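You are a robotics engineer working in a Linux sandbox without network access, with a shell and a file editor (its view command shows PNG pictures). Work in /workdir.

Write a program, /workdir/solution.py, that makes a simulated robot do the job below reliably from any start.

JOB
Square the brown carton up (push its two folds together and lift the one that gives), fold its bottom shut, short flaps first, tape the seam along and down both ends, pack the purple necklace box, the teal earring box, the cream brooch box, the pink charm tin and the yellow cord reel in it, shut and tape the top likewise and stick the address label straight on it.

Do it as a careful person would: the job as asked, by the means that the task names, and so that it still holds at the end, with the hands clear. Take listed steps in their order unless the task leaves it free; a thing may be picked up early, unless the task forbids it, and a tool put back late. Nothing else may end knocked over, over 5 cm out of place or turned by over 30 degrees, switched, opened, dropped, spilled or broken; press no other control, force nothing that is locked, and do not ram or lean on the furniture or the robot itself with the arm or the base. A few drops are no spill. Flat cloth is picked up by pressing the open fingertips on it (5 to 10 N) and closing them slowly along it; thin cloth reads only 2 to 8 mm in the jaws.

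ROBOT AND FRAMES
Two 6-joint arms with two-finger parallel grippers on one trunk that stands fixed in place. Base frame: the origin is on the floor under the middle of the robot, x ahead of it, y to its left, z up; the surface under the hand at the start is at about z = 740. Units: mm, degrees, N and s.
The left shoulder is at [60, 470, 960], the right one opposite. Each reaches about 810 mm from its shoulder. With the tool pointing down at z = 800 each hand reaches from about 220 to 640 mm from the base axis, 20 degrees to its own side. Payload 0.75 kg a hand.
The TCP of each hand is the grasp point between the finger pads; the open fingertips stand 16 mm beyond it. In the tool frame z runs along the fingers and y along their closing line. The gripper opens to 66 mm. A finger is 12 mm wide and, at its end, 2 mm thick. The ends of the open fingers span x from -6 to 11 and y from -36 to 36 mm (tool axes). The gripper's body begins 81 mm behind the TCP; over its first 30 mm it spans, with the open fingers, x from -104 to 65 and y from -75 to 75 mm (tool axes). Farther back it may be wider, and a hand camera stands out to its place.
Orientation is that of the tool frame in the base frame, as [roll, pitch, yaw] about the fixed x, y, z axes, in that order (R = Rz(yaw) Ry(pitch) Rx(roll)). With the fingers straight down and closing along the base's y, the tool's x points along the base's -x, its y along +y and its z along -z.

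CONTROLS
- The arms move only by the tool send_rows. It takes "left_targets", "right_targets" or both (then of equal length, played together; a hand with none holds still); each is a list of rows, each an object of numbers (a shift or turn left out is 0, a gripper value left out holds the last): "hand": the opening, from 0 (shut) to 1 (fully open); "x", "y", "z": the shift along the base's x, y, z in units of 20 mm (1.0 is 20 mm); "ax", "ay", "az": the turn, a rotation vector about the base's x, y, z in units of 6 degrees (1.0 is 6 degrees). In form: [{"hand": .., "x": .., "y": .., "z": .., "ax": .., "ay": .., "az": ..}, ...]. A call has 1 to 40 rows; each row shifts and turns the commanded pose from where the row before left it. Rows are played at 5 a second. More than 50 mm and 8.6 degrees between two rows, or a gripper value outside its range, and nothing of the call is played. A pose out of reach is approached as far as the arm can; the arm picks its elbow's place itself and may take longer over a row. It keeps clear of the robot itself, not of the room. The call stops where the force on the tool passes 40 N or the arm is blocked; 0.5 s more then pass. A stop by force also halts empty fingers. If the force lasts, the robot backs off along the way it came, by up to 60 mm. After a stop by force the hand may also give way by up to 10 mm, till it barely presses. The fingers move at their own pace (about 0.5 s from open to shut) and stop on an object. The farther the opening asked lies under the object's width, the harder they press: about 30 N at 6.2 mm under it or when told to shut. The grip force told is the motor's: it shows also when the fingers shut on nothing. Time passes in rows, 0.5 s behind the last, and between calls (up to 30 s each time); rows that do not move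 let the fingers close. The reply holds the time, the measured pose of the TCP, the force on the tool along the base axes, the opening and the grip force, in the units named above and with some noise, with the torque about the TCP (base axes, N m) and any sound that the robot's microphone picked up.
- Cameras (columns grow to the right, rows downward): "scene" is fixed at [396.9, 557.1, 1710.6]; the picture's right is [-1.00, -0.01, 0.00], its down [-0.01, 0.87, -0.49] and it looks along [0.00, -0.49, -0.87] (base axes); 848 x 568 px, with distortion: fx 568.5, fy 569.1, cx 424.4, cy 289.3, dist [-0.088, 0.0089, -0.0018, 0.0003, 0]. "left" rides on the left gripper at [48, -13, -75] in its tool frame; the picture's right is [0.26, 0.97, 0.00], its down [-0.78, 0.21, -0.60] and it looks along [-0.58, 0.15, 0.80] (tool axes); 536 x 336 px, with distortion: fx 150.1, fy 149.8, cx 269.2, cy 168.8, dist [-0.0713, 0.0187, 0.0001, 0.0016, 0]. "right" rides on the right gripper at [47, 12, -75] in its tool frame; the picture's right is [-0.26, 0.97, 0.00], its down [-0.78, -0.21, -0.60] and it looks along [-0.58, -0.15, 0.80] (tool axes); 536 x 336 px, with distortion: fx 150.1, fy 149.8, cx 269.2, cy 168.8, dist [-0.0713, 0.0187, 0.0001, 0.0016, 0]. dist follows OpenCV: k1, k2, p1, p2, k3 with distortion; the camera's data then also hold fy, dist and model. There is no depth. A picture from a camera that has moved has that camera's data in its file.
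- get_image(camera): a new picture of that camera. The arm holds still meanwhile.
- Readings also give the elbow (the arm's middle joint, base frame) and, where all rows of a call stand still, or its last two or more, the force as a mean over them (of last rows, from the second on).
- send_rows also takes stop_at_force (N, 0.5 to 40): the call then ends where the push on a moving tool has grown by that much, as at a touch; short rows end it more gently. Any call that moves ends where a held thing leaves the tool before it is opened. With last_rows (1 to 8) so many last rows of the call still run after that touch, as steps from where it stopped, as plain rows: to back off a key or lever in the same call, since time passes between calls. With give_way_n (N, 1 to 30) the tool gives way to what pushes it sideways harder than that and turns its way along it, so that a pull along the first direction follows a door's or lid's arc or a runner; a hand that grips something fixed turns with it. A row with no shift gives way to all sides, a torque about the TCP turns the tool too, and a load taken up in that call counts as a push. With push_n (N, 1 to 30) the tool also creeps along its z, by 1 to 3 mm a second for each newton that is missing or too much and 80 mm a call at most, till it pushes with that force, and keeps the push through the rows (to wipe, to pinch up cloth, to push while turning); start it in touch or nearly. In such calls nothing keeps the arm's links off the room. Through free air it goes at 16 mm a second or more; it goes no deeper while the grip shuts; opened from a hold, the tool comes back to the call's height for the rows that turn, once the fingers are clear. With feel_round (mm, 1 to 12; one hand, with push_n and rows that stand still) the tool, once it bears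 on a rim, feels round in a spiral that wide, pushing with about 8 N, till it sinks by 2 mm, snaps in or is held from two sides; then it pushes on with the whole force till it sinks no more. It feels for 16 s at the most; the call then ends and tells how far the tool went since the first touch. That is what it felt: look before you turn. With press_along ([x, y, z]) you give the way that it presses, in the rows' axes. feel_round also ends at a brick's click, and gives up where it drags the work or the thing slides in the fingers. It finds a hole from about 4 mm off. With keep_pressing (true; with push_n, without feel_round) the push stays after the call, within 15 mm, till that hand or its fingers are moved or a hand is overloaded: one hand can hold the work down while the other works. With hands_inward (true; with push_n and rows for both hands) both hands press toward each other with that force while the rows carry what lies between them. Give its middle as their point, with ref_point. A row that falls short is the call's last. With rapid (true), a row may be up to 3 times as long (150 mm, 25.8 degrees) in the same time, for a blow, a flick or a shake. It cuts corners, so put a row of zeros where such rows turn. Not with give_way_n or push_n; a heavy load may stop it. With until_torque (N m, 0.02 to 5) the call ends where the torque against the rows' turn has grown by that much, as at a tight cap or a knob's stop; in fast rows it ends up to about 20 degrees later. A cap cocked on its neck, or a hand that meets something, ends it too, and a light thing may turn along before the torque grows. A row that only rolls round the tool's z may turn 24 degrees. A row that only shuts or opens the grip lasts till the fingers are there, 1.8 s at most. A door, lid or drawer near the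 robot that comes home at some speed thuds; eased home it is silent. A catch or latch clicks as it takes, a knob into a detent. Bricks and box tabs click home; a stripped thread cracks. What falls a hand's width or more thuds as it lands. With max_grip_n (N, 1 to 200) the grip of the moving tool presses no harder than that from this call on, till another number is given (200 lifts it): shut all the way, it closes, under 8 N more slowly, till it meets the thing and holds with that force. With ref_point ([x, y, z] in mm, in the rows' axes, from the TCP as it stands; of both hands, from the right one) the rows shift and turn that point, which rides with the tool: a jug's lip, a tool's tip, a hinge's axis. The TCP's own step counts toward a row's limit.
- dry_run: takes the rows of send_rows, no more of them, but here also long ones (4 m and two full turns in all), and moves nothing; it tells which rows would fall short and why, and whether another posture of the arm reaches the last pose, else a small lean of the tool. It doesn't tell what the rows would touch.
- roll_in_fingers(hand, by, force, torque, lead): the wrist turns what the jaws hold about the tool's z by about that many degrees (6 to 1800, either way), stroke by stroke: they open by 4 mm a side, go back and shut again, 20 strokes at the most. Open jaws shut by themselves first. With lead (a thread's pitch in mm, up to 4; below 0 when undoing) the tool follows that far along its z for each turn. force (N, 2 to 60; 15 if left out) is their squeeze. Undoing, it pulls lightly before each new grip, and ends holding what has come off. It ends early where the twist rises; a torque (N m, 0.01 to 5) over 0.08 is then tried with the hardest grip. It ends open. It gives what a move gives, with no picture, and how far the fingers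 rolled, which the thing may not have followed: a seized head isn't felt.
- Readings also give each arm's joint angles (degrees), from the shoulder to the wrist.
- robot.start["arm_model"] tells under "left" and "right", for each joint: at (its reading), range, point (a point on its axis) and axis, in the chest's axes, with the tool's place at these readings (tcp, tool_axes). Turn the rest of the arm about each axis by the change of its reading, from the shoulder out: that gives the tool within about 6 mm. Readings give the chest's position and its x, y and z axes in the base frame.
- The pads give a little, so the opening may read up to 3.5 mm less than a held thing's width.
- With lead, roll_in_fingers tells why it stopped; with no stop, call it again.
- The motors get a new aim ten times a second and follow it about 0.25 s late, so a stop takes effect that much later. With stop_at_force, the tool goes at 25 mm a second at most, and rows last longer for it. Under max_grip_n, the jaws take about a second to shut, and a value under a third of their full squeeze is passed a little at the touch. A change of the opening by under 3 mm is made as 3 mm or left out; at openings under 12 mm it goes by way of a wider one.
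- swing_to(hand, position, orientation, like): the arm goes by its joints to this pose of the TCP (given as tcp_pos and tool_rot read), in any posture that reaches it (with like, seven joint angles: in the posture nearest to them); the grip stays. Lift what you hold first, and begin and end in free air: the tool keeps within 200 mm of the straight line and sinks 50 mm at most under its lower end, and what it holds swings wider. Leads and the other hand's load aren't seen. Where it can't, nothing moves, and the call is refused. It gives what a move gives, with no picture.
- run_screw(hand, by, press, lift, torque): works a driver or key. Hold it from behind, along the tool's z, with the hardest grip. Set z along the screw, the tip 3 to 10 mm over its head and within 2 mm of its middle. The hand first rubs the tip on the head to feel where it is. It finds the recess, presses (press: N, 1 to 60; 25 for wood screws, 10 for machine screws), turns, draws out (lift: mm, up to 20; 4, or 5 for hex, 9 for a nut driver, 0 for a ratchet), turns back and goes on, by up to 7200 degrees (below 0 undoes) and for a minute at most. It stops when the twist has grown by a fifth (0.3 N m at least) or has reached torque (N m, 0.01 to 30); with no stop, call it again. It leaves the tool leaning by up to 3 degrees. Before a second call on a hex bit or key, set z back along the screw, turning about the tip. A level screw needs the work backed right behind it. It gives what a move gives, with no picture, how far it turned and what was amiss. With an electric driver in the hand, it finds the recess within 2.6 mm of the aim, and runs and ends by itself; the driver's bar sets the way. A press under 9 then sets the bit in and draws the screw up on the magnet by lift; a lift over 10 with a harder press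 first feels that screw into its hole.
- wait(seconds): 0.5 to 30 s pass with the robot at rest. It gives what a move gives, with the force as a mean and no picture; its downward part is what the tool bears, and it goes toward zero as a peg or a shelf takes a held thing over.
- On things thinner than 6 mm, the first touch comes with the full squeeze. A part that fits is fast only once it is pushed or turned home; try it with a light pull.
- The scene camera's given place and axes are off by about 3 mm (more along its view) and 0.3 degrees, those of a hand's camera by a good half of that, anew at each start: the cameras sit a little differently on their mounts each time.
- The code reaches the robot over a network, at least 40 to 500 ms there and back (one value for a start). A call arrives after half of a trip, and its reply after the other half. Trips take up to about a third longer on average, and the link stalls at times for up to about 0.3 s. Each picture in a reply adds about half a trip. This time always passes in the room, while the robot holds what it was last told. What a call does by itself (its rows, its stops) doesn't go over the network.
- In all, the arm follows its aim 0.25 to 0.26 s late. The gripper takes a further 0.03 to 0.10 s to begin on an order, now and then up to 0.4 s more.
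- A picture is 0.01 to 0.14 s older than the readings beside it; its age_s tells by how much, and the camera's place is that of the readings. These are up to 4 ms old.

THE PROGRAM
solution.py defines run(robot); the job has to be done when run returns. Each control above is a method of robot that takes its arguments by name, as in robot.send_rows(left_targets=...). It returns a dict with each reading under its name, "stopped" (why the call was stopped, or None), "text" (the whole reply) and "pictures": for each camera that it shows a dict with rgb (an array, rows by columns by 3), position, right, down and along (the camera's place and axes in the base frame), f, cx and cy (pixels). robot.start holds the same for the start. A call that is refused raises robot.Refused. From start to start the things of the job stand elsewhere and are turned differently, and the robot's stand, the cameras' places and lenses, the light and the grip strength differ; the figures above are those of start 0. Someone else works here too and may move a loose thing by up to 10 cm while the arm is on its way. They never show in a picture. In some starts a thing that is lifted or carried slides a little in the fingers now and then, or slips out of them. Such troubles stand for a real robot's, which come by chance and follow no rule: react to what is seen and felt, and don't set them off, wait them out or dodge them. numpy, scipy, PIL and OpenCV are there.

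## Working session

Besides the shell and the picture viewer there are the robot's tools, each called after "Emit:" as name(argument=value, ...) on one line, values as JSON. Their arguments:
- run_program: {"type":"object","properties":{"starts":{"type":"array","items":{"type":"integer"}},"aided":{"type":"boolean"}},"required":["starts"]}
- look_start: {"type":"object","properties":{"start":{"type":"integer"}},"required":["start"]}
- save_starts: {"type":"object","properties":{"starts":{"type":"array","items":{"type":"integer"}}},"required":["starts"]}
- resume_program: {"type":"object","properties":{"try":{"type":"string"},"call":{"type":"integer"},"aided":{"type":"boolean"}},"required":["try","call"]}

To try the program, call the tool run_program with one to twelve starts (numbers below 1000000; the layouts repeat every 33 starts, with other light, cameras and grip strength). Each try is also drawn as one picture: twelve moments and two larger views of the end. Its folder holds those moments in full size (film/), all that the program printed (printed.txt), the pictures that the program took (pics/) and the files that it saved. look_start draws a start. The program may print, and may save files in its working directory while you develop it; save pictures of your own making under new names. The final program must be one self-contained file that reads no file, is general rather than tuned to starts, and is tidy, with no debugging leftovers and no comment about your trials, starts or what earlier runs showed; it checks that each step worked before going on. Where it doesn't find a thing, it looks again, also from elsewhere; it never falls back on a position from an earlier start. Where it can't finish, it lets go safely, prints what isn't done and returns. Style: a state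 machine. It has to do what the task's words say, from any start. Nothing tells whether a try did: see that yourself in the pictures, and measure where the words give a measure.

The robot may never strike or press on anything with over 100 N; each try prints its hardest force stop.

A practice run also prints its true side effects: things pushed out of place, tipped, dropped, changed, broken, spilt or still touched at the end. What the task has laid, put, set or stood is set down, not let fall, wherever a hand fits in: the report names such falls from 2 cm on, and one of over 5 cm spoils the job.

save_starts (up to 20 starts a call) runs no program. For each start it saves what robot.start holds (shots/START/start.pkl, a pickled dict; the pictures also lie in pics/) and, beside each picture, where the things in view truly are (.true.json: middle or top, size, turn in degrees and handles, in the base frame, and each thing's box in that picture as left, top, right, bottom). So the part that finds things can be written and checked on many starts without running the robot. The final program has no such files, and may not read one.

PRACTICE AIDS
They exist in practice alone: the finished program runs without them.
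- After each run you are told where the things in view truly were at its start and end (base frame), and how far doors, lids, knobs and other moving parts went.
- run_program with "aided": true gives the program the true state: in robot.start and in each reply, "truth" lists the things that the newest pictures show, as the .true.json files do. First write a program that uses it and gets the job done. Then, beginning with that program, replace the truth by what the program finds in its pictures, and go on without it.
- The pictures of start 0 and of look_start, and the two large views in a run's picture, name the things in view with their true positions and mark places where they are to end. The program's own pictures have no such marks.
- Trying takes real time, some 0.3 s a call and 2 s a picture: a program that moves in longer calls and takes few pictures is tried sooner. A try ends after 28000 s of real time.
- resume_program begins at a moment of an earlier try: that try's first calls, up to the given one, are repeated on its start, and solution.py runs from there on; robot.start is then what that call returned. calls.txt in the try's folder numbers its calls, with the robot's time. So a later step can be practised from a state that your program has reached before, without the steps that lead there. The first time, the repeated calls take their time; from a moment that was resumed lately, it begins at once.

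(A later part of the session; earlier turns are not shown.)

```bash
cd /workdir; ls; ls runs | tail -20; cat solution.py | head -30
```

```text
build.py
exp
layouts
mont.py
old
pics
runs
shots
solution.py
src
start0
states
v
120_start107
120_start108
120_start109
120_start110
120_start111
120_start99
121_start104
122_start104
122_start110
123_start104
124_start104
125_start110
126_start110
127_start110
128_start110
129_start110
130_start110
131_start110
132_start110
133_start104
import sys; sys.path[:0]=['/workdir/src','/workdir/exp']
from vt import *
def run(robot):
    j=begin(robot); roll=Job.roll
    def R(s,*a,**k):
        r=roll(s,*a,**k)
        if k.get('along') or k.get('down'): brief(j,f'{fm(a[-1])} +{r}')
        return r
    Job.roll=R; Job.note=lambda *a:None
    drive(j,('return_gun','recover'))
```

```bash
cd /workdir; wc -l src/*.py; grep -n "def \|^class " src/job.py
```

```text
   249 src/arms.py
   176 src/bodies.py
    34 src/camtools.py
   182 src/dev.py
   104 src/dev0.py
   102 src/edges.py
   307 src/eyes.py
   174 src/geom.py
  1057 src/job.py
    63 src/mock.py
   196 src/room.py
   167 src/sight.py
    62 src/vision0.py
   170 src/ways.py
  3043 total
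33:class Job:
36:    def __init__(self, hands, eyes):
54:    def step(self):
65:    def tried(self, state):
69:    def check(self):
103:    def station(self):
113:    def recover(self):
134:    def give_up(self):
142:    def finish(self):
151:    def carton(self):
154:    def expect(self, T=None, corner=None, **flaps):
160:    def goals(self, *sides):
163:    def rate(self, ways, but=(), opening=None):
166:    def choose(self, choices, rate, enough):
173:    def see(self):
181:    def watch(self):
193:    def approach(self, poses, opening):
197:    def still_standing(self):
208:    def sight(self, side, name, hover):
224:    def still_there(self, side, thing):
232:    def still_holding(self, side):
236:    def seize(self, width, *sides, **options):
242:    def overlook(self, side, thing):
249:    def survey(self):
265:    def room_at_folds(self, carton):
271:    def make_room(self):
281:        def rate(T):
293:    def slide(self, goal, middle, apart, above):
298:        def ways(choice):
321:    def square(self):
327:        def edges():
330:        def squeeze(force):
333:        def hooked(tube):
365:        def raised(corner, lift=0.0):
373:        def landing(crease):
377:        def rate(crease):
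397:    def upend(self, end, among, goals, staggers):
403:        def grips(carton, pitch, stagger, depth=18):
409:        def plan(goal, pitch, stagger):
415:        def rate(choice):
430:    def stand_up(self):
436:    def fold(self, choices, singly, jointly, force, but):
441:        def at(choice, angle, out=0.0, up=0.0):
451:        def bend(sides, start, stop, force, **options):
456:        def rate(choice):
482:    def fold_short(self):
495:    def drag(self):
500:        def way(choice):
524:    def fold_long(self):
536:    def line_up(self):
544:    def gun_place(self, home):
550:        def rate(T):
556:    def room_at_gun(self, grip):
559:    def sight_gun(self):
560:        def hover(gun):
566:    def take_gun(self, gun, grip):
578:    def leave_gun(self, T):
588:    def fetch_gun(self):
603:    def shift_gun(self):
615:    def holds(self, beside):
622:    def room_to_tape(self):
627:    def press(self, beside):
634:    def let_up(self):
637:    def hold_flaps(self):
645:    def roll(self, *way, along=0.0, down=0.0, step=4, **options):
661:    def tape_far_end(self):
679:    def lay(self, start, end):
681:        def over(along, height=ROLLER_RADIUS):
698:    def tape_seam(self):
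707:    def roll_down(self, force):
718:    def tape_near_end(self):
743:    def return_gun(self):
759:    def flip(self):
765:        def plan(place, along):
770:        def rate(choice):
789:    def stand_upright(self):
795:    def spread(self):
801:        def at(out, up, lean=25):
805:        def arc(start, end):
817:    def pick(self, thing, grip):
836:    def put(self, way, opening):
849:    def set_down(self, T):
856:    def way_in(self, name, tilt, sign):
863:    def take_goods(self):
869:        def grip(yaw, tilt):
887:    def stow_goods(self):
902:    def room_to_take(self, thing, grip):
905:    def bring_near(self, thing):
919:        def spot(x, y):
924:        def rate(T):
938:    def shift_goods(self):
945:    def fetch_label(self):
950:        def way(choice):
975:    def dabbing(self, side, place, points, boxes=()):
981:    def label_turned(self, droop):
988:    def lay_label(self):
992:        def way(place):
995:        def rate(place):
1019:    def pin_label(self):
1034:    def smooth_label(self):
1040:        def on(along, up):
1053:def run(robot):
```

```bash
cd /workdir; sed -n 1,320p src/job.py
```

```text
from eyes import *

# ---------------------------------------------------------------- the job

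PARK = {side: watching(side, (370, 0, 830), 380) for side in SIDE}
GAZES = (((330, 260, 1000), 50, -60, -120), ((255, 235, 1000), 30, 0, 60), ((370, 380, 1040), 38, 0, 0), ((420, 400, 950), 0, 0, 180),
         ((500, 280, 920), 45, -60, -120), ((300, 90, 1040), 32, 0, 0), ((510, 110, 910), 30, -90, 60), ((250, -30, 910), 50, 0, 0),
         ((250, 110, 910), 30, 90, 60), ((300, 60, 1000), 10, 0, 150))
WIDE_GAZES = 9, 2, 5             # those that show most of a hand's own side of the table
WORK, SEAM = vec(356, -64), -31.0
FOLDING, PACKING = vec(350, -15), vec(360, 20)
SHUT = 84.0                      # short flaps that stand at less would jam the long ones
FLOOR = TABLE + 8
SLOTS = dict(zip(GOODS, ((28, 0, 0), (-29, 32, 0), (-29, -32, 0), (0, 28, 32), (0, -28, 30))))       # along, across, up
SLACK = 20.0                     # how much wider than the folds the fingertips come down
OPENING = ((15, 14, 23, 0), (25, 9, 23, 0), (35, 5, 26, 1), (45, 2, 30, 2), (60, 0, 37, 4), (80, 0, 44, 7),
           (100, 0, 47, 9))                                                                             # corner, squeeze, lean, lift
LANDING = ((112, None, 48, 48), (124, None, 48, 48), (136, None, 48, 48), (124, 36, 48, 48), (114, 28, 45, 46),
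           (106, 20, 41, 44), (100, 12, 37, 42), (96, 6, 35, 42), (92, 2.5, 35, 42))                   # corner, roll, leans
GUN_GRIP = by_handle(-38, 40)
RIM = LENGTH / 2 + CARD + ROLLER_RADIUS          # from the carton's middle to the roller's on an end wall
FAR_SLANT, NEAR_SLANT = 205.0, 124.0
TAIL = 56.0                      # how far the roller goes down the near wall
HOLDING = -Z * 20                # the push that keeps the flaps shut and the carton in its place
UNKNOWN = [block((180, 800), (-750, 600), (600, 835)), block((-500, 1000), (-900, -620), (600, 1800)),
           block((0, 400), (-330, 250), (-100, 0), pose((665, 0, TABLE), rot(Y, -50)))]     # where things may stand before they are seen
MOST_TRIES = 6
PIN, DABS = ((33, 55), (33, 22), (33, 0)), (47, 28, 9, -9, -28, -47)      # along the label, and above it
WITHDRAWAL = (-20, 0, 3), (-45, 0, 10), (-55, 0, 40)                     # how the hand that has laid the label leaves it
TAPE_TRIES = ((0, 0), (0, 4), (14, 2), (-14, 2))         # how far off the seam, and how much harder


class Job:
    """The state machine. Each state does one step and names the next; check looks at the carton and finds what it needs."""

    def __init__(self, hands, eyes):
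        self.hands, self.eyes, self.room, self.arm = hands, eyes, hands.room, hands.arm
        self.things = self.room.things
        self.state, self.stage = "survey", None
        self.tries, self.chosen = collections.Counter(), collections.Counter()
        self.guesses = []                # how else the carton may lie, if the last step went wrong
        self.unseen = 0                  # how often in a row it was looked for in vain
        self.folded = set()              # the flaps that the hands have begun to bend in
        self.stuck = set()               # the ends whose flaps some tape holds down
        self.taped, self.doubted, self.packed = [], [], []
        self.homes = {}                  # where things were taken from
        self.astray = np.eye(4)          # from where the gun lies to its own place
        self.aside = 0.0                 # how far off the seam the gun is led
        self.snaps = 0                   # how often tape had parted before this strip was begun
        self.packing = PACKING
        self.stowing = self.pinched = self.label_place = None
        self.labelled = False

    def step(self):
        self.stage = self.state, len(self.taped), len(self.packed)
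        self.tries[self.stage] += 1
        most = MOST_TRIES * (6 if self.state in ("check", "recover", "make_room") else 1)
        try:
            self.state = "give_up" if self.tries[self.stage] > most else getattr(self, self.state)()
        except (Trouble, ArithmeticError, LookupError, TypeError, ValueError) as trouble:
            if not isinstance(trouble, Trouble): self.note("Error", __import__("traceback").format_exc()[-600:])
            print(f"{self.state}: {trouble}")
            self.state = {"give_up": "finish", "finish": None, "survey": "survey"}.get(self.state, "recover")

    def tried(self, state):
        """How often a state has been entered since the job last got further."""
        return self.tries[state, len(self.taped), len(self.packed)]

    def check(self):
        """Looks at the carton and names the step that it needs next."""
        views = self.watch()
        carton = self.carton
        if not views:
            self.unseen += 1
            return "recover" if self.unseen < 3 else "give_up"
        self.guesses, self.unseen = [], 0
        if not carton.stands():
            return "stand_upright" if self.taped else "stand_up" if carton.corner > 55 else "make_room"
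        end = upper(carton)
        if self.packed and carton.flaps[TOP, "left"] < 20: self.note("in", [round(self.eyes.coloured(views, n, self.things[n].T), 2) for n in self.packed[-1:]])
        if end in self.taped and end not in self.doubted and self.label_place is None and not self.eyes.tape_on(views, carton):
            self.taped.remove(end)
            self.doubted.append(end)
        if end in self.taped:
            if end == BOTTOM:
                return "flip"
            if sum(gap(self.astray, np.eye(4))) > 42 and self.tried("shift_gun") < 2:
                return "shift_gun"
            if self.label_place is not None:
                self.label_place = self.eyes.label_on(views, self.label_place)
            return "fetch_label" if self.label_place is None else "finish" if self.labelled else "smooth_label"
        short, long = (sorted(carton.flaps[end, wall] for wall in pair) for pair in (SHORT, LONG))
        off, askew = gap(carton.T, self.station())
        if long[1] >= 25:
            cramped = off > 30 or self.room_to_tape() < 3 - 3 * self.tried("line_up")
            return "fold_long" if long[0] < 25 else "line_up" if cramped and self.tried("line_up") < 4 else "fetch_gun"
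        if (off > 25 or askew > 8) and self.tried("drag") < 3 and (end == BOTTOM or short[0] < 25):
            return "drag"
        if end == TOP and len(self.packed) < len(GOODS):
            return "spread" if long[1] > -45 and self.tried("spread") < 2 else "take_goods"
        return "fold_short" if short[0] < (SHUT if self.tried("fold_short") < 4 else 45) else "fold_long"

    def station(self):
        """The pose at which the standing carton is best worked on, as its flaps stand."""
        carton, end = self.carton, upper(self.carton)
        short, long = ([carton.flaps[end, wall] for wall in pair] for pair in (SHORT, LONG))
        if max(long) >= 25 or end == BOTTOM and min(short) >= SHUT:
            place, seam = WORK, SEAM
        else:
            place, seam = (self.packing, SEAM) if end == TOP else (FOLDING, 90)
        return pose((*place, carton.T[2, 3]), rot(Z, wrap(seam - heading(carton.T[:3, 0]), 180)) @ carton.T[:3, :3])

    def recover(self):
        """Stops pressing, lets go of the carton, draws both hands back and goes on with what they still hold."""
        hands = self.hands
        for side, arm in self.arm.items():
            if arm.load and arm.jaws < 12:
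                arm.load.T = shifted(arm.load.T, (arm.at @ arm.hold - arm.load.T)[:3, 3] * [1, 1, 0])
                arm.load, arm.weight = None, 0.0
            if not arm.load and arm.squeeze > 5 and not (side == "right" and self.pinched is not None):
                hands.grip(**{side: min(arm.jaws + 25, OPEN)}, max_grip_n=200)
        hands.move(push={side: 0 * Z for side in SIDE}, least=3)
        for side, arm in self.arm.items():
            for _ in range(2):
                ways = [shifted(arm.goal, way * 35) for way in (unit(Z - arm.goal[:3, 2] + 1e-6), Z, -arm.goal[:3, 2], Y * SIDE[side])]
                way, room = best(ways, lambda T: self.rate({side: [T]}), 5)
                if room > -100:
                    hands.move(**{side: way}, step=8)
        self.see()
        if self.arm["left"].load:
            return "stow_goods" if self.stowing and self.tries[self.stage] % 3 and gap(self.carton.T, self.station())[0] < 30 else "shift_goods"
        return "return_gun" if self.arm["right"].load else "check" if self.pinched is None else "lay_label"

    def give_up(self):
        """Puts back what the hands hold."""
        if self.arm["right"].load:
            self.return_gun()
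        if self.arm["left"].load:
            self.set_down(self.homes[self.arm["left"].load.name])
        return "finish"

    def finish(self):
        """Says what is not done, and leaves the hands open and clear."""
        undone = ["taping the bottom"] * (BOTTOM not in self.taped) + [f"packing the {name}" for name in GOODS if name not in self.packed]
        undone += ["taping the top"] * (TOP not in self.taped) + ["sticking the label on"] * (not self.labelled)
        print("Not done: " + ", ".join(undone) + "." if undone else "The carton is packed, taped and labelled.")
        self.hands.travel(**PARK, jaws={side: OPEN for side in SIDE if not self.arm[side].load})
        return None

    @property
    def carton(self):
        return self.things["carton"]

    def expect(self, T=None, corner=None, **flaps):
        """Notes what has become of the carton."""
        self.guesses += [self.carton] * (T is not None)
        self.things["carton"] = carton = self.carton.copy(T, corner)
        carton.flaps.update({(upper(carton), wall): angle for wall, angle in flaps.items()})

    def goals(self, *sides):
        return {side: self.arm[side].goal for side in sides or SIDE}

    def rate(self, ways, but=(), opening=None):
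        return self.room.rate(ways, but, opening)

    def choose(self, choices, rate, enough):
        """The first choice that leaves enough room, or else most; one that this step has tried before counts for less."""
        k = best(range(len(choices)), lambda k: min(rate(choices[k]), enough) - 5 * self.chosen[self.stage, k], enough)[0]
        self.note("chose", k, rate(choices[k]))
        self.chosen[self.stage, k] += 1
        return choices[k]

    def see(self):
        """Looks at the carton from where the hands are. Gives the pictures if they show it."""
        views = self.eyes.look("scene", *SIDE)
        carton = self.eyes.carton(views, [self.carton] + self.guesses, None if upper(self.carton) in self.stuck else self.folded)
        if carton:
            self.things["carton"] = carton
        return carton and views

    def watch(self):
        """Both hands stand back and look at the carton, from elsewhere if they don't see it."""
        middle = self.carton.T[:3, 3] * [1, 1, 0] + Z * min(self.carton.T[2, 3] + 30, 860)
        for target in (middle, vec(400, -20, 840), vec(460, -20, 800)):
            poses = {side: watching(side, target) for side in SIDE}
            if self.rate(together([poses])) > 0:
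                self.hands.travel(**poses, jaws={side: 0 for side in SIDE})
                if views := self.see():
                    return views
        print("The carton is not where it was.")
        return not self.taped and self.eyes.find("carton", self.eyes.look("scene", *SIDE)) and self.see()

    def approach(self, poses, opening):
        self.hands.travel(**poses, jaws={side: opening for side in poses})
        self.still_standing()

    def still_standing(self):
        """Makes sure, just before the hands close in, that the carton is where it was seen."""
        carton = self.eyes.carton(self.eyes.look("scene", *SIDE), [self.carton]) or self.carton
        off, askew = gap(carton.T, self.carton.T)
        if off < 12 and askew < 5:
            return carton
        if self.tries[self.stage] > 3:
            return self.carton
        self.expect(carton.T)
        raise Trouble("the carton has been moved")

    def sight(self, side, name, hover):
        """Looks at a thing from close by, again if it is not where it was, and with both hands from afar if it is gone."""
        thing = self.things[name]
        for k in WIDE_GAZES:
            before = thing.T
            if self.rate({side: [T := hover(thing)]}) > -10:
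                self.hands.travel(**{side: T}, jaws={side: OPEN})
                if self.eyes.thing(name, "scene", side):
                    if np.linalg.norm(before[:3, 3] - thing.T[:3, 3]) < 20:
                        return thing
                    continue
            poses = [{side: shifted(gaze(side, *GAZES[k]), vec(0, SIDE[side], 1) * by), other(side): PARK[other(side)]} for by in (0, 30, 60)]
            self.hands.travel(**best(poses, lambda both: self.rate(together([both]), (), 0), 15)[0], jaws={side: 0})
            self.eyes.thing(name, "scene", *SIDE)
        raise Trouble(f"the {name} is not to be found")

    def still_there(self, side, thing):
        """Makes sure, just before a hand closes in, that a thing lies where it was seen."""
        before = thing.T
        seen = self.eyes.thing(thing.name, "scene", side) or self.tries[self.stage] > 2
        if not seen or np.linalg.norm(before[:3, 3] - thing.T[:3, 3]) > 7:
            raise Trouble(f"the {thing.name} has been moved")
        thing.T = before

    def still_holding(self, side):
        if self.arm[side].jaws < 12:
            raise Trouble(f"the {self.arm[side].load.name} has slipped out")

    def seize(self, width, *sides, **options):
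        """Shuts the jaws, and makes sure that they hold something of a width."""
        self.hands.grip(**{side: 0 for side in sides}, **options)
        if not all(max(width - 6, 1) < self.arm[side].jaws < width + 4 for side in sides):
            raise Trouble("the jaws have missed, and read " + " and ".join(f"{self.arm[side].jaws:.0f} mm" for side in sides))

    def overlook(self, side, thing):
        """A pose from which a hand sees a thing from close by."""
        p = thing.T[:3, 3]
        ways = [(rot(Z, turn) @ level(shoulder(side) - p), lean) for lean in (10, 25, 40) for turn in (0, 90 * SIDE[side], -90 * SIDE[side])]
        poses = [place(Z * 150, p, aim(leaning(way, lean), x=-way * sign)) for way, lean in ways for sign in (1, -1)]
        return best(poses, lambda T: self.rate({side: [T]}, (), OPEN), 15)[0]

    def survey(self):
        """Both hands look at the table from many poses, to learn where they truly are and where the things lie."""
        views, again = [], self.tries[self.stage] - 1
        self.things.clear()
        self.things["unknown"] = Thing("unknown", np.eye(4), UNKNOWN)
        for k in range(len(GAZES)):
            poses = {side: shifted(gaze(side, *GAZES[k - late]), Z * 12 * again) for side, late in zip(SIDE, (0, len(GAZES) // 2))}
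            self.hands.travel(**poses, jaws={side: 0 for side in SIDE})
            views += self.eyes.look(*SIDE, *["scene"] * (k in (2, 7)))
        del self.things["unknown"]
        if missing := self.eyes.survey(views):
            raise Trouble("not found: " + ", ".join(missing))
        return "check"

    # ------------------------------------------------------------ squaring up

    def room_at_folds(self, carton):
        """How much room the hands have to get under the folds of the lying carton."""
        poses = hooks(carton, (23, 23), SLACK, {side: p[2] - 2 for side, p in folds(carton).items()})
        inset = self.room.inset("table", np.array(list(folds(carton).values()))).min()
        return min(inset - 45, self.rate(together([lifted(poses, 60), poses]), ("table", "carton"), OPEN))

    def make_room(self):
        """Slides the flat carton to where both folds can be got at, unless they can be where it lies."""
        carton, room = self.carton, self.room_at_folds(self.carton)
        if room >= 3 or carton.corner > 12 or self.tries[self.stage] > 3 + 2 * self.tried("square"):
            return "square"
        middle, yaw = carton.T[:3, 3], heading(carton.T[:3, 0])
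        places = [shifted(turn_about(middle, Z, turn - yaw) @ carton.T, vec(x, y, middle[2]) - middle)
                  for x in range(380, 520, 20) for y in range(-110, 50, 10) for turn in range(60, 121, 10)]
        places.sort(key=lambda T: np.dot(gap(carton.T, T), (1, 3)))

        def rate(T):
            moved = carton.copy(T)
            space = self.room.space(moved.boxes(), ("carton",))
            return space - 100 if space < 8 else self.room_at_folds(moved)

        goal, most = best(places, rate, 9)
        self.note("room", room, most, goal[:2, 3], heading(goal[:3, 0]))
        if most < room + 3:
            return "square"
        self.slide(goal, middle * [1, 1, 0] + Z * (TABLE + 10), level(carton.T[:3, 0]) * 110, 40)
        return "check"

    def slide(self, goal, middle, apart, above):
        """Both hands press on the carton, to either side of its middle, and slide it over the table."""
        hands = self.hands
        moves = [blend(self.carton.T, goal, s) @ inv(self.carton.T) for s in np.linspace(0, 1, 6)]

        def ways(choice):
            out = {}
            for side, (lean, roll) in zip(SIDE, choice):
                way = apart * SIDE[side]
                T = fingertips(middle + way, aim(leaning(way, lean), x=-way) @ rot(Z, roll))
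                out[side] = [shifted(T, Z * above)] + [M @ T for M in moves]
            return out

        stances = [(lean, roll) for lean in (7, 15, 23) for roll in (0, 90, -90)] + [(33, 0), (43, 0), (53, 0)]
        left, right = ([stance for stance in stances if self.rate({side: ways((stance, stance))[side]}, ("carton", "table"), 20) > 6] or stances[-3:]
                       for side in SIDE)
        poses = ways(best([(a, b) for a in left for b in right], lambda choice: self.rate(ways(choice), ("carton", "table"), 20), 8)[0])
        self.note("slide", self.rate(poses, ("carton", "table"), 20))
        self.approach(ends(poses, 0), 20)
        self.expect(goal)
        hands.move(**ends(poses, 1), step=8, rest=0)
        hands.move(push={side: -Z * 14 for side in SIDE}, least=3)
        hands.move(**{side: way[2:] for side, way in poses.items()}, step=8, turn=3)
        last = ends(poses, -1)
        hands.move(**{side: shifted(T, np.clip((T - self.arm[side].at)[:3, 3], -12, 12) * [1, 1, 0]) for side, T in last.items()}, step=4)
        hands.move(**lifted(last, 12), push={side: 0 * Z for side in SIDE}, step=4, rest=0)
        hands.move(**lifted(last, above), step=12)
```

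```bash
cd /workdir; sed -n 520,800p src/job.py
```

```text
        hands.grip(**{side: 40})
        hands.move(**{side: poses[-1]})
        return "check"

    def fold_long(self):
        """Folds both long flaps down on the short ones; they spring half open again."""
        carton = self.carton
        walls = {side: carton.facing(Y * SIDE[side], LONG) for side in SIDE}
        toward = -seam_frame(carton)[:3, 0]
        leans = (0, 90), (20, 35)
        self.fold([{"left": (walls["left"], leans, left, toward), "right": (walls["right"], leans, right, toward)}
                   for left in (0, -10, -18, 10) for right in (0, 12, -12)],
                  96, None, 4.5 if upper(carton) == BOTTOM else 6, ("carton",) + GOODS)
        self.expect(**{wall: 45.0 for wall in LONG})
        return "check"

    def line_up(self):
        """Slides the shut carton to where the gun can reach both its ends."""
        seam = seam_frame(self.carton)
        self.slide(self.station(), seam[:3, 3], seam[:3, 1] * 52, 60)
        return "check"

    # ------------------------------------------------------------ taping

    def gun_place(self, home):
        """The place nearest to the gun's own where it is clear of the carton, and the hand can lean back over it."""
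        places = [shifted(home, (x, y, 0)) @ pose(R=rot(Z, -turn * heading(home[:3, 0]))) for x in range(-60, 130, 10) for y in range(-120, 70, 10)
                  for turn in (0, 1)]
        places.sort(key=lambda T: sum(gap(T, home)))

        def rate(T):
            space = self.room.space(self.things["gun"].boxes(T), ("gun",))
            return space - 100 if space < 20 else min(self.room_at_gun(T @ GUN_GRIP), 7) - sum(gap(T, home)) / 20

        return best(places, rate, 5.4)[0]

    def room_at_gun(self, grip):
        return min(self.rate({"right": [shifted(grip, Z * up)]}, ("gun", "table"), OPEN) + up for up in (0, 160))

    def sight_gun(self):
        def hover(gun):
            poses = [shifted(gun.T @ by_handle(-38, 40, turn), Z * 130) for turn in (0, -20, 20, -45, 45, -90, 90)]
            return best(poses, lambda T: self.rate({"right": [T]}), 0)[0]

        return self.sight("right", "gun", hover)

    def take_gun(self, gun, grip):
        """The right hand shuts round the gun's handle, just above the plate that the gun lies on."""
        hands, arm = self.hands, self.arm["right"]
        hands.travel(right=shifted(grip, Z * 70), jaws={"right": OPEN})
        self.still_there("right", gun)
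        self.homes.setdefault("gun", gun.T @ self.astray)
        hands.free(right=shifted(grip, Z * 12), step=12, within=4)
        hands.touch(-Z, 21, right=shifted(grip, Z * 6))
        hands.move(right=shifted(arm.at, Z * max(1.5, grip[2, 3] + 4 - arm.at[2, 3])), step=4)
        self.seize(20, "right")
        self.note("gun", arm.jaws, arm.at[2, 3] - grip[2, 3])

    def leave_gun(self, T):
        """Lets go of the gun, and sees how far it lies from its own place."""
        hands, arm, gun = self.hands, self.arm["right"], self.things["gun"]
        gun.T, arm.load, arm.weight = T, None, 0.0
        hands.grip(right=OPEN)
        hands.move(right=shifted(arm.goal, Z * 130))
        if self.eyes.thing("gun", "scene", "right"):
            self.astray = inv(gun.T) @ self.homes.pop("gun")
        self.note("astray", *gap(self.astray, np.eye(4)))

    def fetch_gun(self):
        """The right hand takes the tape gun by its handle, close to the roll."""
        hands, arm, gun = self.hands, self.arm["right"], self.sight_gun()
        grip = self.choose([gun.T @ by_handle(-38, 40, turn, aside) for turn in (0, 6, -6) for aside in (0, 5, -5, 10, -10)], self.room_at_gun, 7)
        if self.room_at_gun(grip) < 1 and self.tries[self.stage] < 4:
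            return "shift_gun"
        self.take_gun(gun, grip)
        arm.load, arm.hold = gun, inv(arm.at) @ grip @ inv(GUN_GRIP)
        hands.move(right=shifted(arm.goal, Z * 40), step=8, rest=0)
        arm.weight = 4.0
        hands.move(right=shifted(arm.goal, Z * 120), step=12)
        if not self.eyes.held("right"):
            raise Trouble("the gun does not sit right in the hand")
        return "hold_flaps"

    def shift_gun(self):
        """Drags the gun, with the hand upright, to where it can be picked up or, after the taping, back to its own place."""
        gun = self.sight_gun()
        home = self.homes.get("gun", gun.T @ self.astray)
        goal = home if TOP in self.taped else self.gun_place(home)
        grip = self.choose([by_handle(-54, lean, turn) for turn in (0, 180) for lean in (10, 0, 20, -10)],
                           lambda grip: min(self.room_at_gun(T @ grip) for T in (gun.T, goal)), 7)
        self.take_gun(gun, gun.T @ grip)
        self.hands.move(right=shifted(goal @ inv(gun.T) @ self.arm["right"].goal, Z * 3), step=6, turn=3)
        self.leave_gun(goal)
        return "check"

    def holds(self, beside):
        """The way down for the left hand that holds the flaps shut, on the seam or beside it, and the room that it has."""
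        poses = [fingertips((0, 56, 0), aim(leaning(Y, 37 + more), x=-Y)) if beside else fingertips((-60, 0, 0), aim(leaning(-X, 25 + more), x=X))
                 for more in (0, 5, 10, 15)]
        ways = [[seam_frame(self.carton) @ shifted(T, Z * up) for up in (25 if beside else 85, 0)] for T in poses]
        return best(ways, lambda way: self.rate({"left": way}, ("carton",), OPEN), 4)

    def room_to_tape(self):
        farthest = (RIM + 25, 0, FAR_SLANT), (-RIM - 5, 8, NEAR_SLANT), (-RIM - 8, 6 - TAIL, NEAR_SLANT)
        rooms = [self.rate({"right": [gun_pose(seam_frame(self.carton), *place) @ GUN_GRIP]}, ("carton",), 20) for place in farthest]
        return min(*rooms, self.holds(False)[1], self.holds(True)[1])

    def press(self, beside):
        """The left hand comes down on the carton and stays there, pressing."""
        above, on = self.holds(beside)[0]
        self.hands.travel(left=above, jaws={"left": OPEN})
        self.hands.move(left=on, step=8, rest=0)
        self.hands.move(push={"left": HOLDING}, least=3)

    def let_up(self):
        self.hands.move(left=shifted(self.arm["left"].goal, Z * 25), push={"left": 0 * Z}, step=10)

    def hold_flaps(self):
        """The left hand presses both long flaps shut."""
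        self.press(beside=False)
        self.expect(**{wall: 90.0 for wall in LONG})
        self.things["carton"] = self.still_standing()
        self.aside = 0.0
        return "tape_far_end"

    def roll(self, *way, along=0.0, down=0.0, step=4, **options):
        """Takes the gun's roller through places by the seam, pressing so; tells how often tape was heard to come off."""
        hands, seam = self.hands, seam_frame(self.carton) @ pose(Y * self.aside)
        before, push = hands.heard["rip"], seam[:3, 0] * along - Z * down
        options.update(right=[gun_pose(seam, *place) @ inv(self.arm["right"].hold) for place in way] or None, step=step, turn=3)
        try:
            hands.move(push={"right": push}, **options)
        except Trouble:             # in the outstretched arm, friction alone can read as the limit of force
            self.note("roll again")
            self.still_holding("right")
            hands.move(push={"left": HOLDING}, least=3)
            hands.move(push={"right": 0.7 * push}, **options)
        self.still_holding("right")
        if along or down: self.note("roll", way[-1:], along, down, "rips", hands.heard["rip"] - before, "F", np.linalg.norm(self.arm["right"].force))
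        return hands.heard["rip"] - before

    def tape_far_end(self):
        """Sticks the tape's end on the far wall and brings it up over the edge."""
        self.hands.travel(right=gun_pose(seam_frame(self.carton), RIM + 30, 40, 190) @ inv(self.arm["right"].hold), step=25)
        self.eyes.held("right")
        for self.aside, more in TAPE_TRIES:
            force = 17 + more
            self.roll((RIM + 25, 0, FAR_SLANT), (RIM + 25, -38, FAR_SLANT), step=12, rest=0)
            if self.roll((RIM, -38, FAR_SLANT), along=-force, least=6) or self.roll((RIM, -26, FAR_SLANT), along=-force, step=3):
                break
        else:
            raise Trouble("the tape does not stick to the far wall")
        self.snaps = self.hands.heard["snap"]
        self.roll((RIM, -10, FAR_SLANT), (RIM, 2, FAR_SLANT), along=-force, step=3)
        self.roll((RIM - 10, 10, FAR_SLANT), least=4)
        self.eyes.held("right")
        self.roll((RIM + 2, 10, 192), (RIM - 6, 19, 188), (LENGTH / 2, 20, 183), (LENGTH / 2 - 6, 16, 175), rest=0)
        return "tape_seam"

    def lay(self, start, end):
        """Rolls along a stretch of the seam, again if need be, till the tape is heard to stick all the way."""
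        def over(along, height=ROLLER_RADIUS):
            return along, height, np.interp(along, (-100, 100), (150, 172))

        wanted, heard, middle = round((start - end) / 20) - 1, 0, self.aside
        for aside, more in TAPE_TRIES:
            self.aside = middle + aside
            self.roll(over(start, 16), step=12, rest=0)
            heard += self.roll(over(start), down=10 + more, least=2)
            self.eyes.held("right")
            heard += self.roll(over(start), over(end), down=10 + more, step=3.4)
            if self.hands.heard["snap"] > self.snaps:
                raise Trouble("the tape has parted")
            if heard >= wanted:
                return
            self.roll(over(end, 20))
        raise Trouble("the tape does not stick along the seam")

    def tape_seam(self):
        """Tapes the far half of the seam, moves the holding hand aside and tapes the near half."""
        self.lay(LENGTH / 2 - 6, 22)
        self.stuck.add(upper(self.carton))
        self.let_up()
        self.press(beside=True)
        self.lay(22, 10 - LENGTH / 2)
        return "tape_near_end"

    def roll_down(self, force):
        """Rolls on down the near wall. Pressed, the gun turns in the fingers, and its blade would come to bear instead of the roller."""
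        arm, seam = self.arm["right"], seam_frame(self.carton)
        loose = arm.hold
        self.eyes.held("right")
        poses = {slant: gun_pose(seam, -RIM, -TAIL, slant) @ inv(arm.hold) for slant in NEAR_SLANT + np.array([2, 6, 10])}
        slant = best(list(poses), lambda slant: self.rate({"right": [poses[slant]]}, ("carton",) + GOODS), 3)[0]
        heard = self.roll((-RIM, -32, slant), (-RIM, -TAIL, slant), along=force, step=3, rest=2)
        arm.hold = loose
        return heard

    def tape_near_end(self):
        """Rolls the tape down the near wall and draws the gun away till the tape parts."""
        self.roll((10 - LENGTH / 2, 15, 138), least=2)
        self.eyes.held("right")
        self.roll((6 - RIM, 16, 132), (-RIM - 4, 8, NEAR_SLANT), rest=0)
        middle, heard = self.aside, 0
        for aside, more in TAPE_TRIES:
            self.aside = middle + aside
            self.roll((-RIM - 5, -6, NEAR_SLANT), rest=0)
            heard += self.roll((-RIM, -8, NEAR_SLANT), along=11 + more, least=5)
            self.roll((-RIM - 6, -10, NEAR_SLANT), least=2, rest=0)          # pressed all the way, the roller would hang on the wall's edge
            self.roll((-RIM - 6, -17, NEAR_SLANT), rest=0)
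            heard += self.roll((-RIM, -20, NEAR_SLANT), along=12 + more, least=5)
            if self.roll_down(11 + more) or heard > 2:
                break
            self.roll((-RIM - 8, -35, NEAR_SLANT))
            self.eyes.held("right")
        else:
            raise Trouble("the tape does not stick to the near wall")
        self.roll((-RIM - 25, -25, 132), step=6, rest=0)
        self.roll((-RIM - 30, 20, 142), (-RIM - 10, 60, 155), step=12)
        self.let_up()
        self.taped.append(upper(self.carton))
        return "return_gun"

    def return_gun(self):
        """Lays the gun down at its own place, or as near to it as there is room."""
        hands, arm = self.hands, self.arm["right"]
        goal = self.gun_place(self.homes["gun"])
        down = goal @ GUN_GRIP
        hands.travel(left=PARK["left"], right=shifted(down, Z * 80), step=25)
        self.eyes.held("right")
        hands.free(right=shifted(down, Z * 30), step=12, within=4)
        arm.weight = 2.0
        hands.touch(-Z, 24, right=shifted(down, Z * 9))
        hands.move(right=shifted(arm.at, Z * 1.5), step=4)
        self.leave_gun(goal)
        return "check"

    # ------------------------------------------------------------ packing

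    def flip(self):
        """Clasps the carton between both hands, turns it straight and lays it on its far end, with its open top toward the robot."""
        hands, carton = self.hands, self.carton
        askew = heading(seam_frame(carton)[:3, 0])
        turning = [carton.copy(turn_about(carton.T[:3, 3], Z, -askew * s) @ carton.T) for s in np.linspace(0, 1, 5)]

        def plan(place, along):
            grips = [clasp(step, tilt, along) for step, tilt in zip(turning, (30, 24, 16, 8, 4))]
            path = tumble(turning[-1], pose((*place, 0), rot(Y, 90) @ turning[-1].T[:3, :3]))
            return grips, carried(grips[-1], turning[-1], path), path[-1]

        def rate(choice):
            grips, poses, laid = plan(*choice)
            poses = [withdrawn(grips[0], 28)] + grips[::2] + poses + [withdrawn(poses[-1], 20)]
            return min(self.room.space(laid.boxes(), ("carton",)), self.rate(together(poses), ("carton",), 40))

        choices = [((x, y), along) for along in (0, -10, -18) for x in (465, 455, 445) for y in (0, -20, 20, -40)]
        grips, poses, laid = plan(*self.choose(choices, rate, 8))
        self.approach(withdrawn(grips[0], 28), 40)
        hands.free(**withdrawn(grips[0], 9), step=10)
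        hands.move(**grips[0], step=4, rest=0)
        hands.move(push=squeezing(grips[0], 7), least=3, rest=0)
        self.guesses += turning[2::2]
        self.expect(laid.T)
        hands.move(**together(grips[1:]), push=squeezing(grips[-1], 13), step=10, turn=4)
        hands.move(**together(poses[:-1]), step=10, turn=4, rest=0)
        hands.move(**poses[-1], step=4)
        hands.move(**withdrawn(poses[-1], 20), push=squeezing(poses[-1], 0), step=4)
        return "check"

    def stand_upright(self):
        places = [PACKING + by for by in ((0, 0), (-8, 8), (0, -15), (0, -30), (0, -45), (0, -60), (0, -75))]
        self.upend(TOP, LONG, [standing(place, SEAM + 180 * (self.carton.T[2, 0] < 0), TOP) for place in places], [-55, -70, 55])
        self.packing = self.carton.T[:2, 3]
        return "check"

    def spread(self):
        """Bends both long flaps far outward, so that they stay open wide enough for the hand."""
        hands, carton = self.hands, self.carton
        walls = {side: carton.facing(Y * SIDE[side], LONG) for side in SIDE}
        outward = {side: carton.wall(wall)[:3, 1] for side, wall in walls.items()}
```

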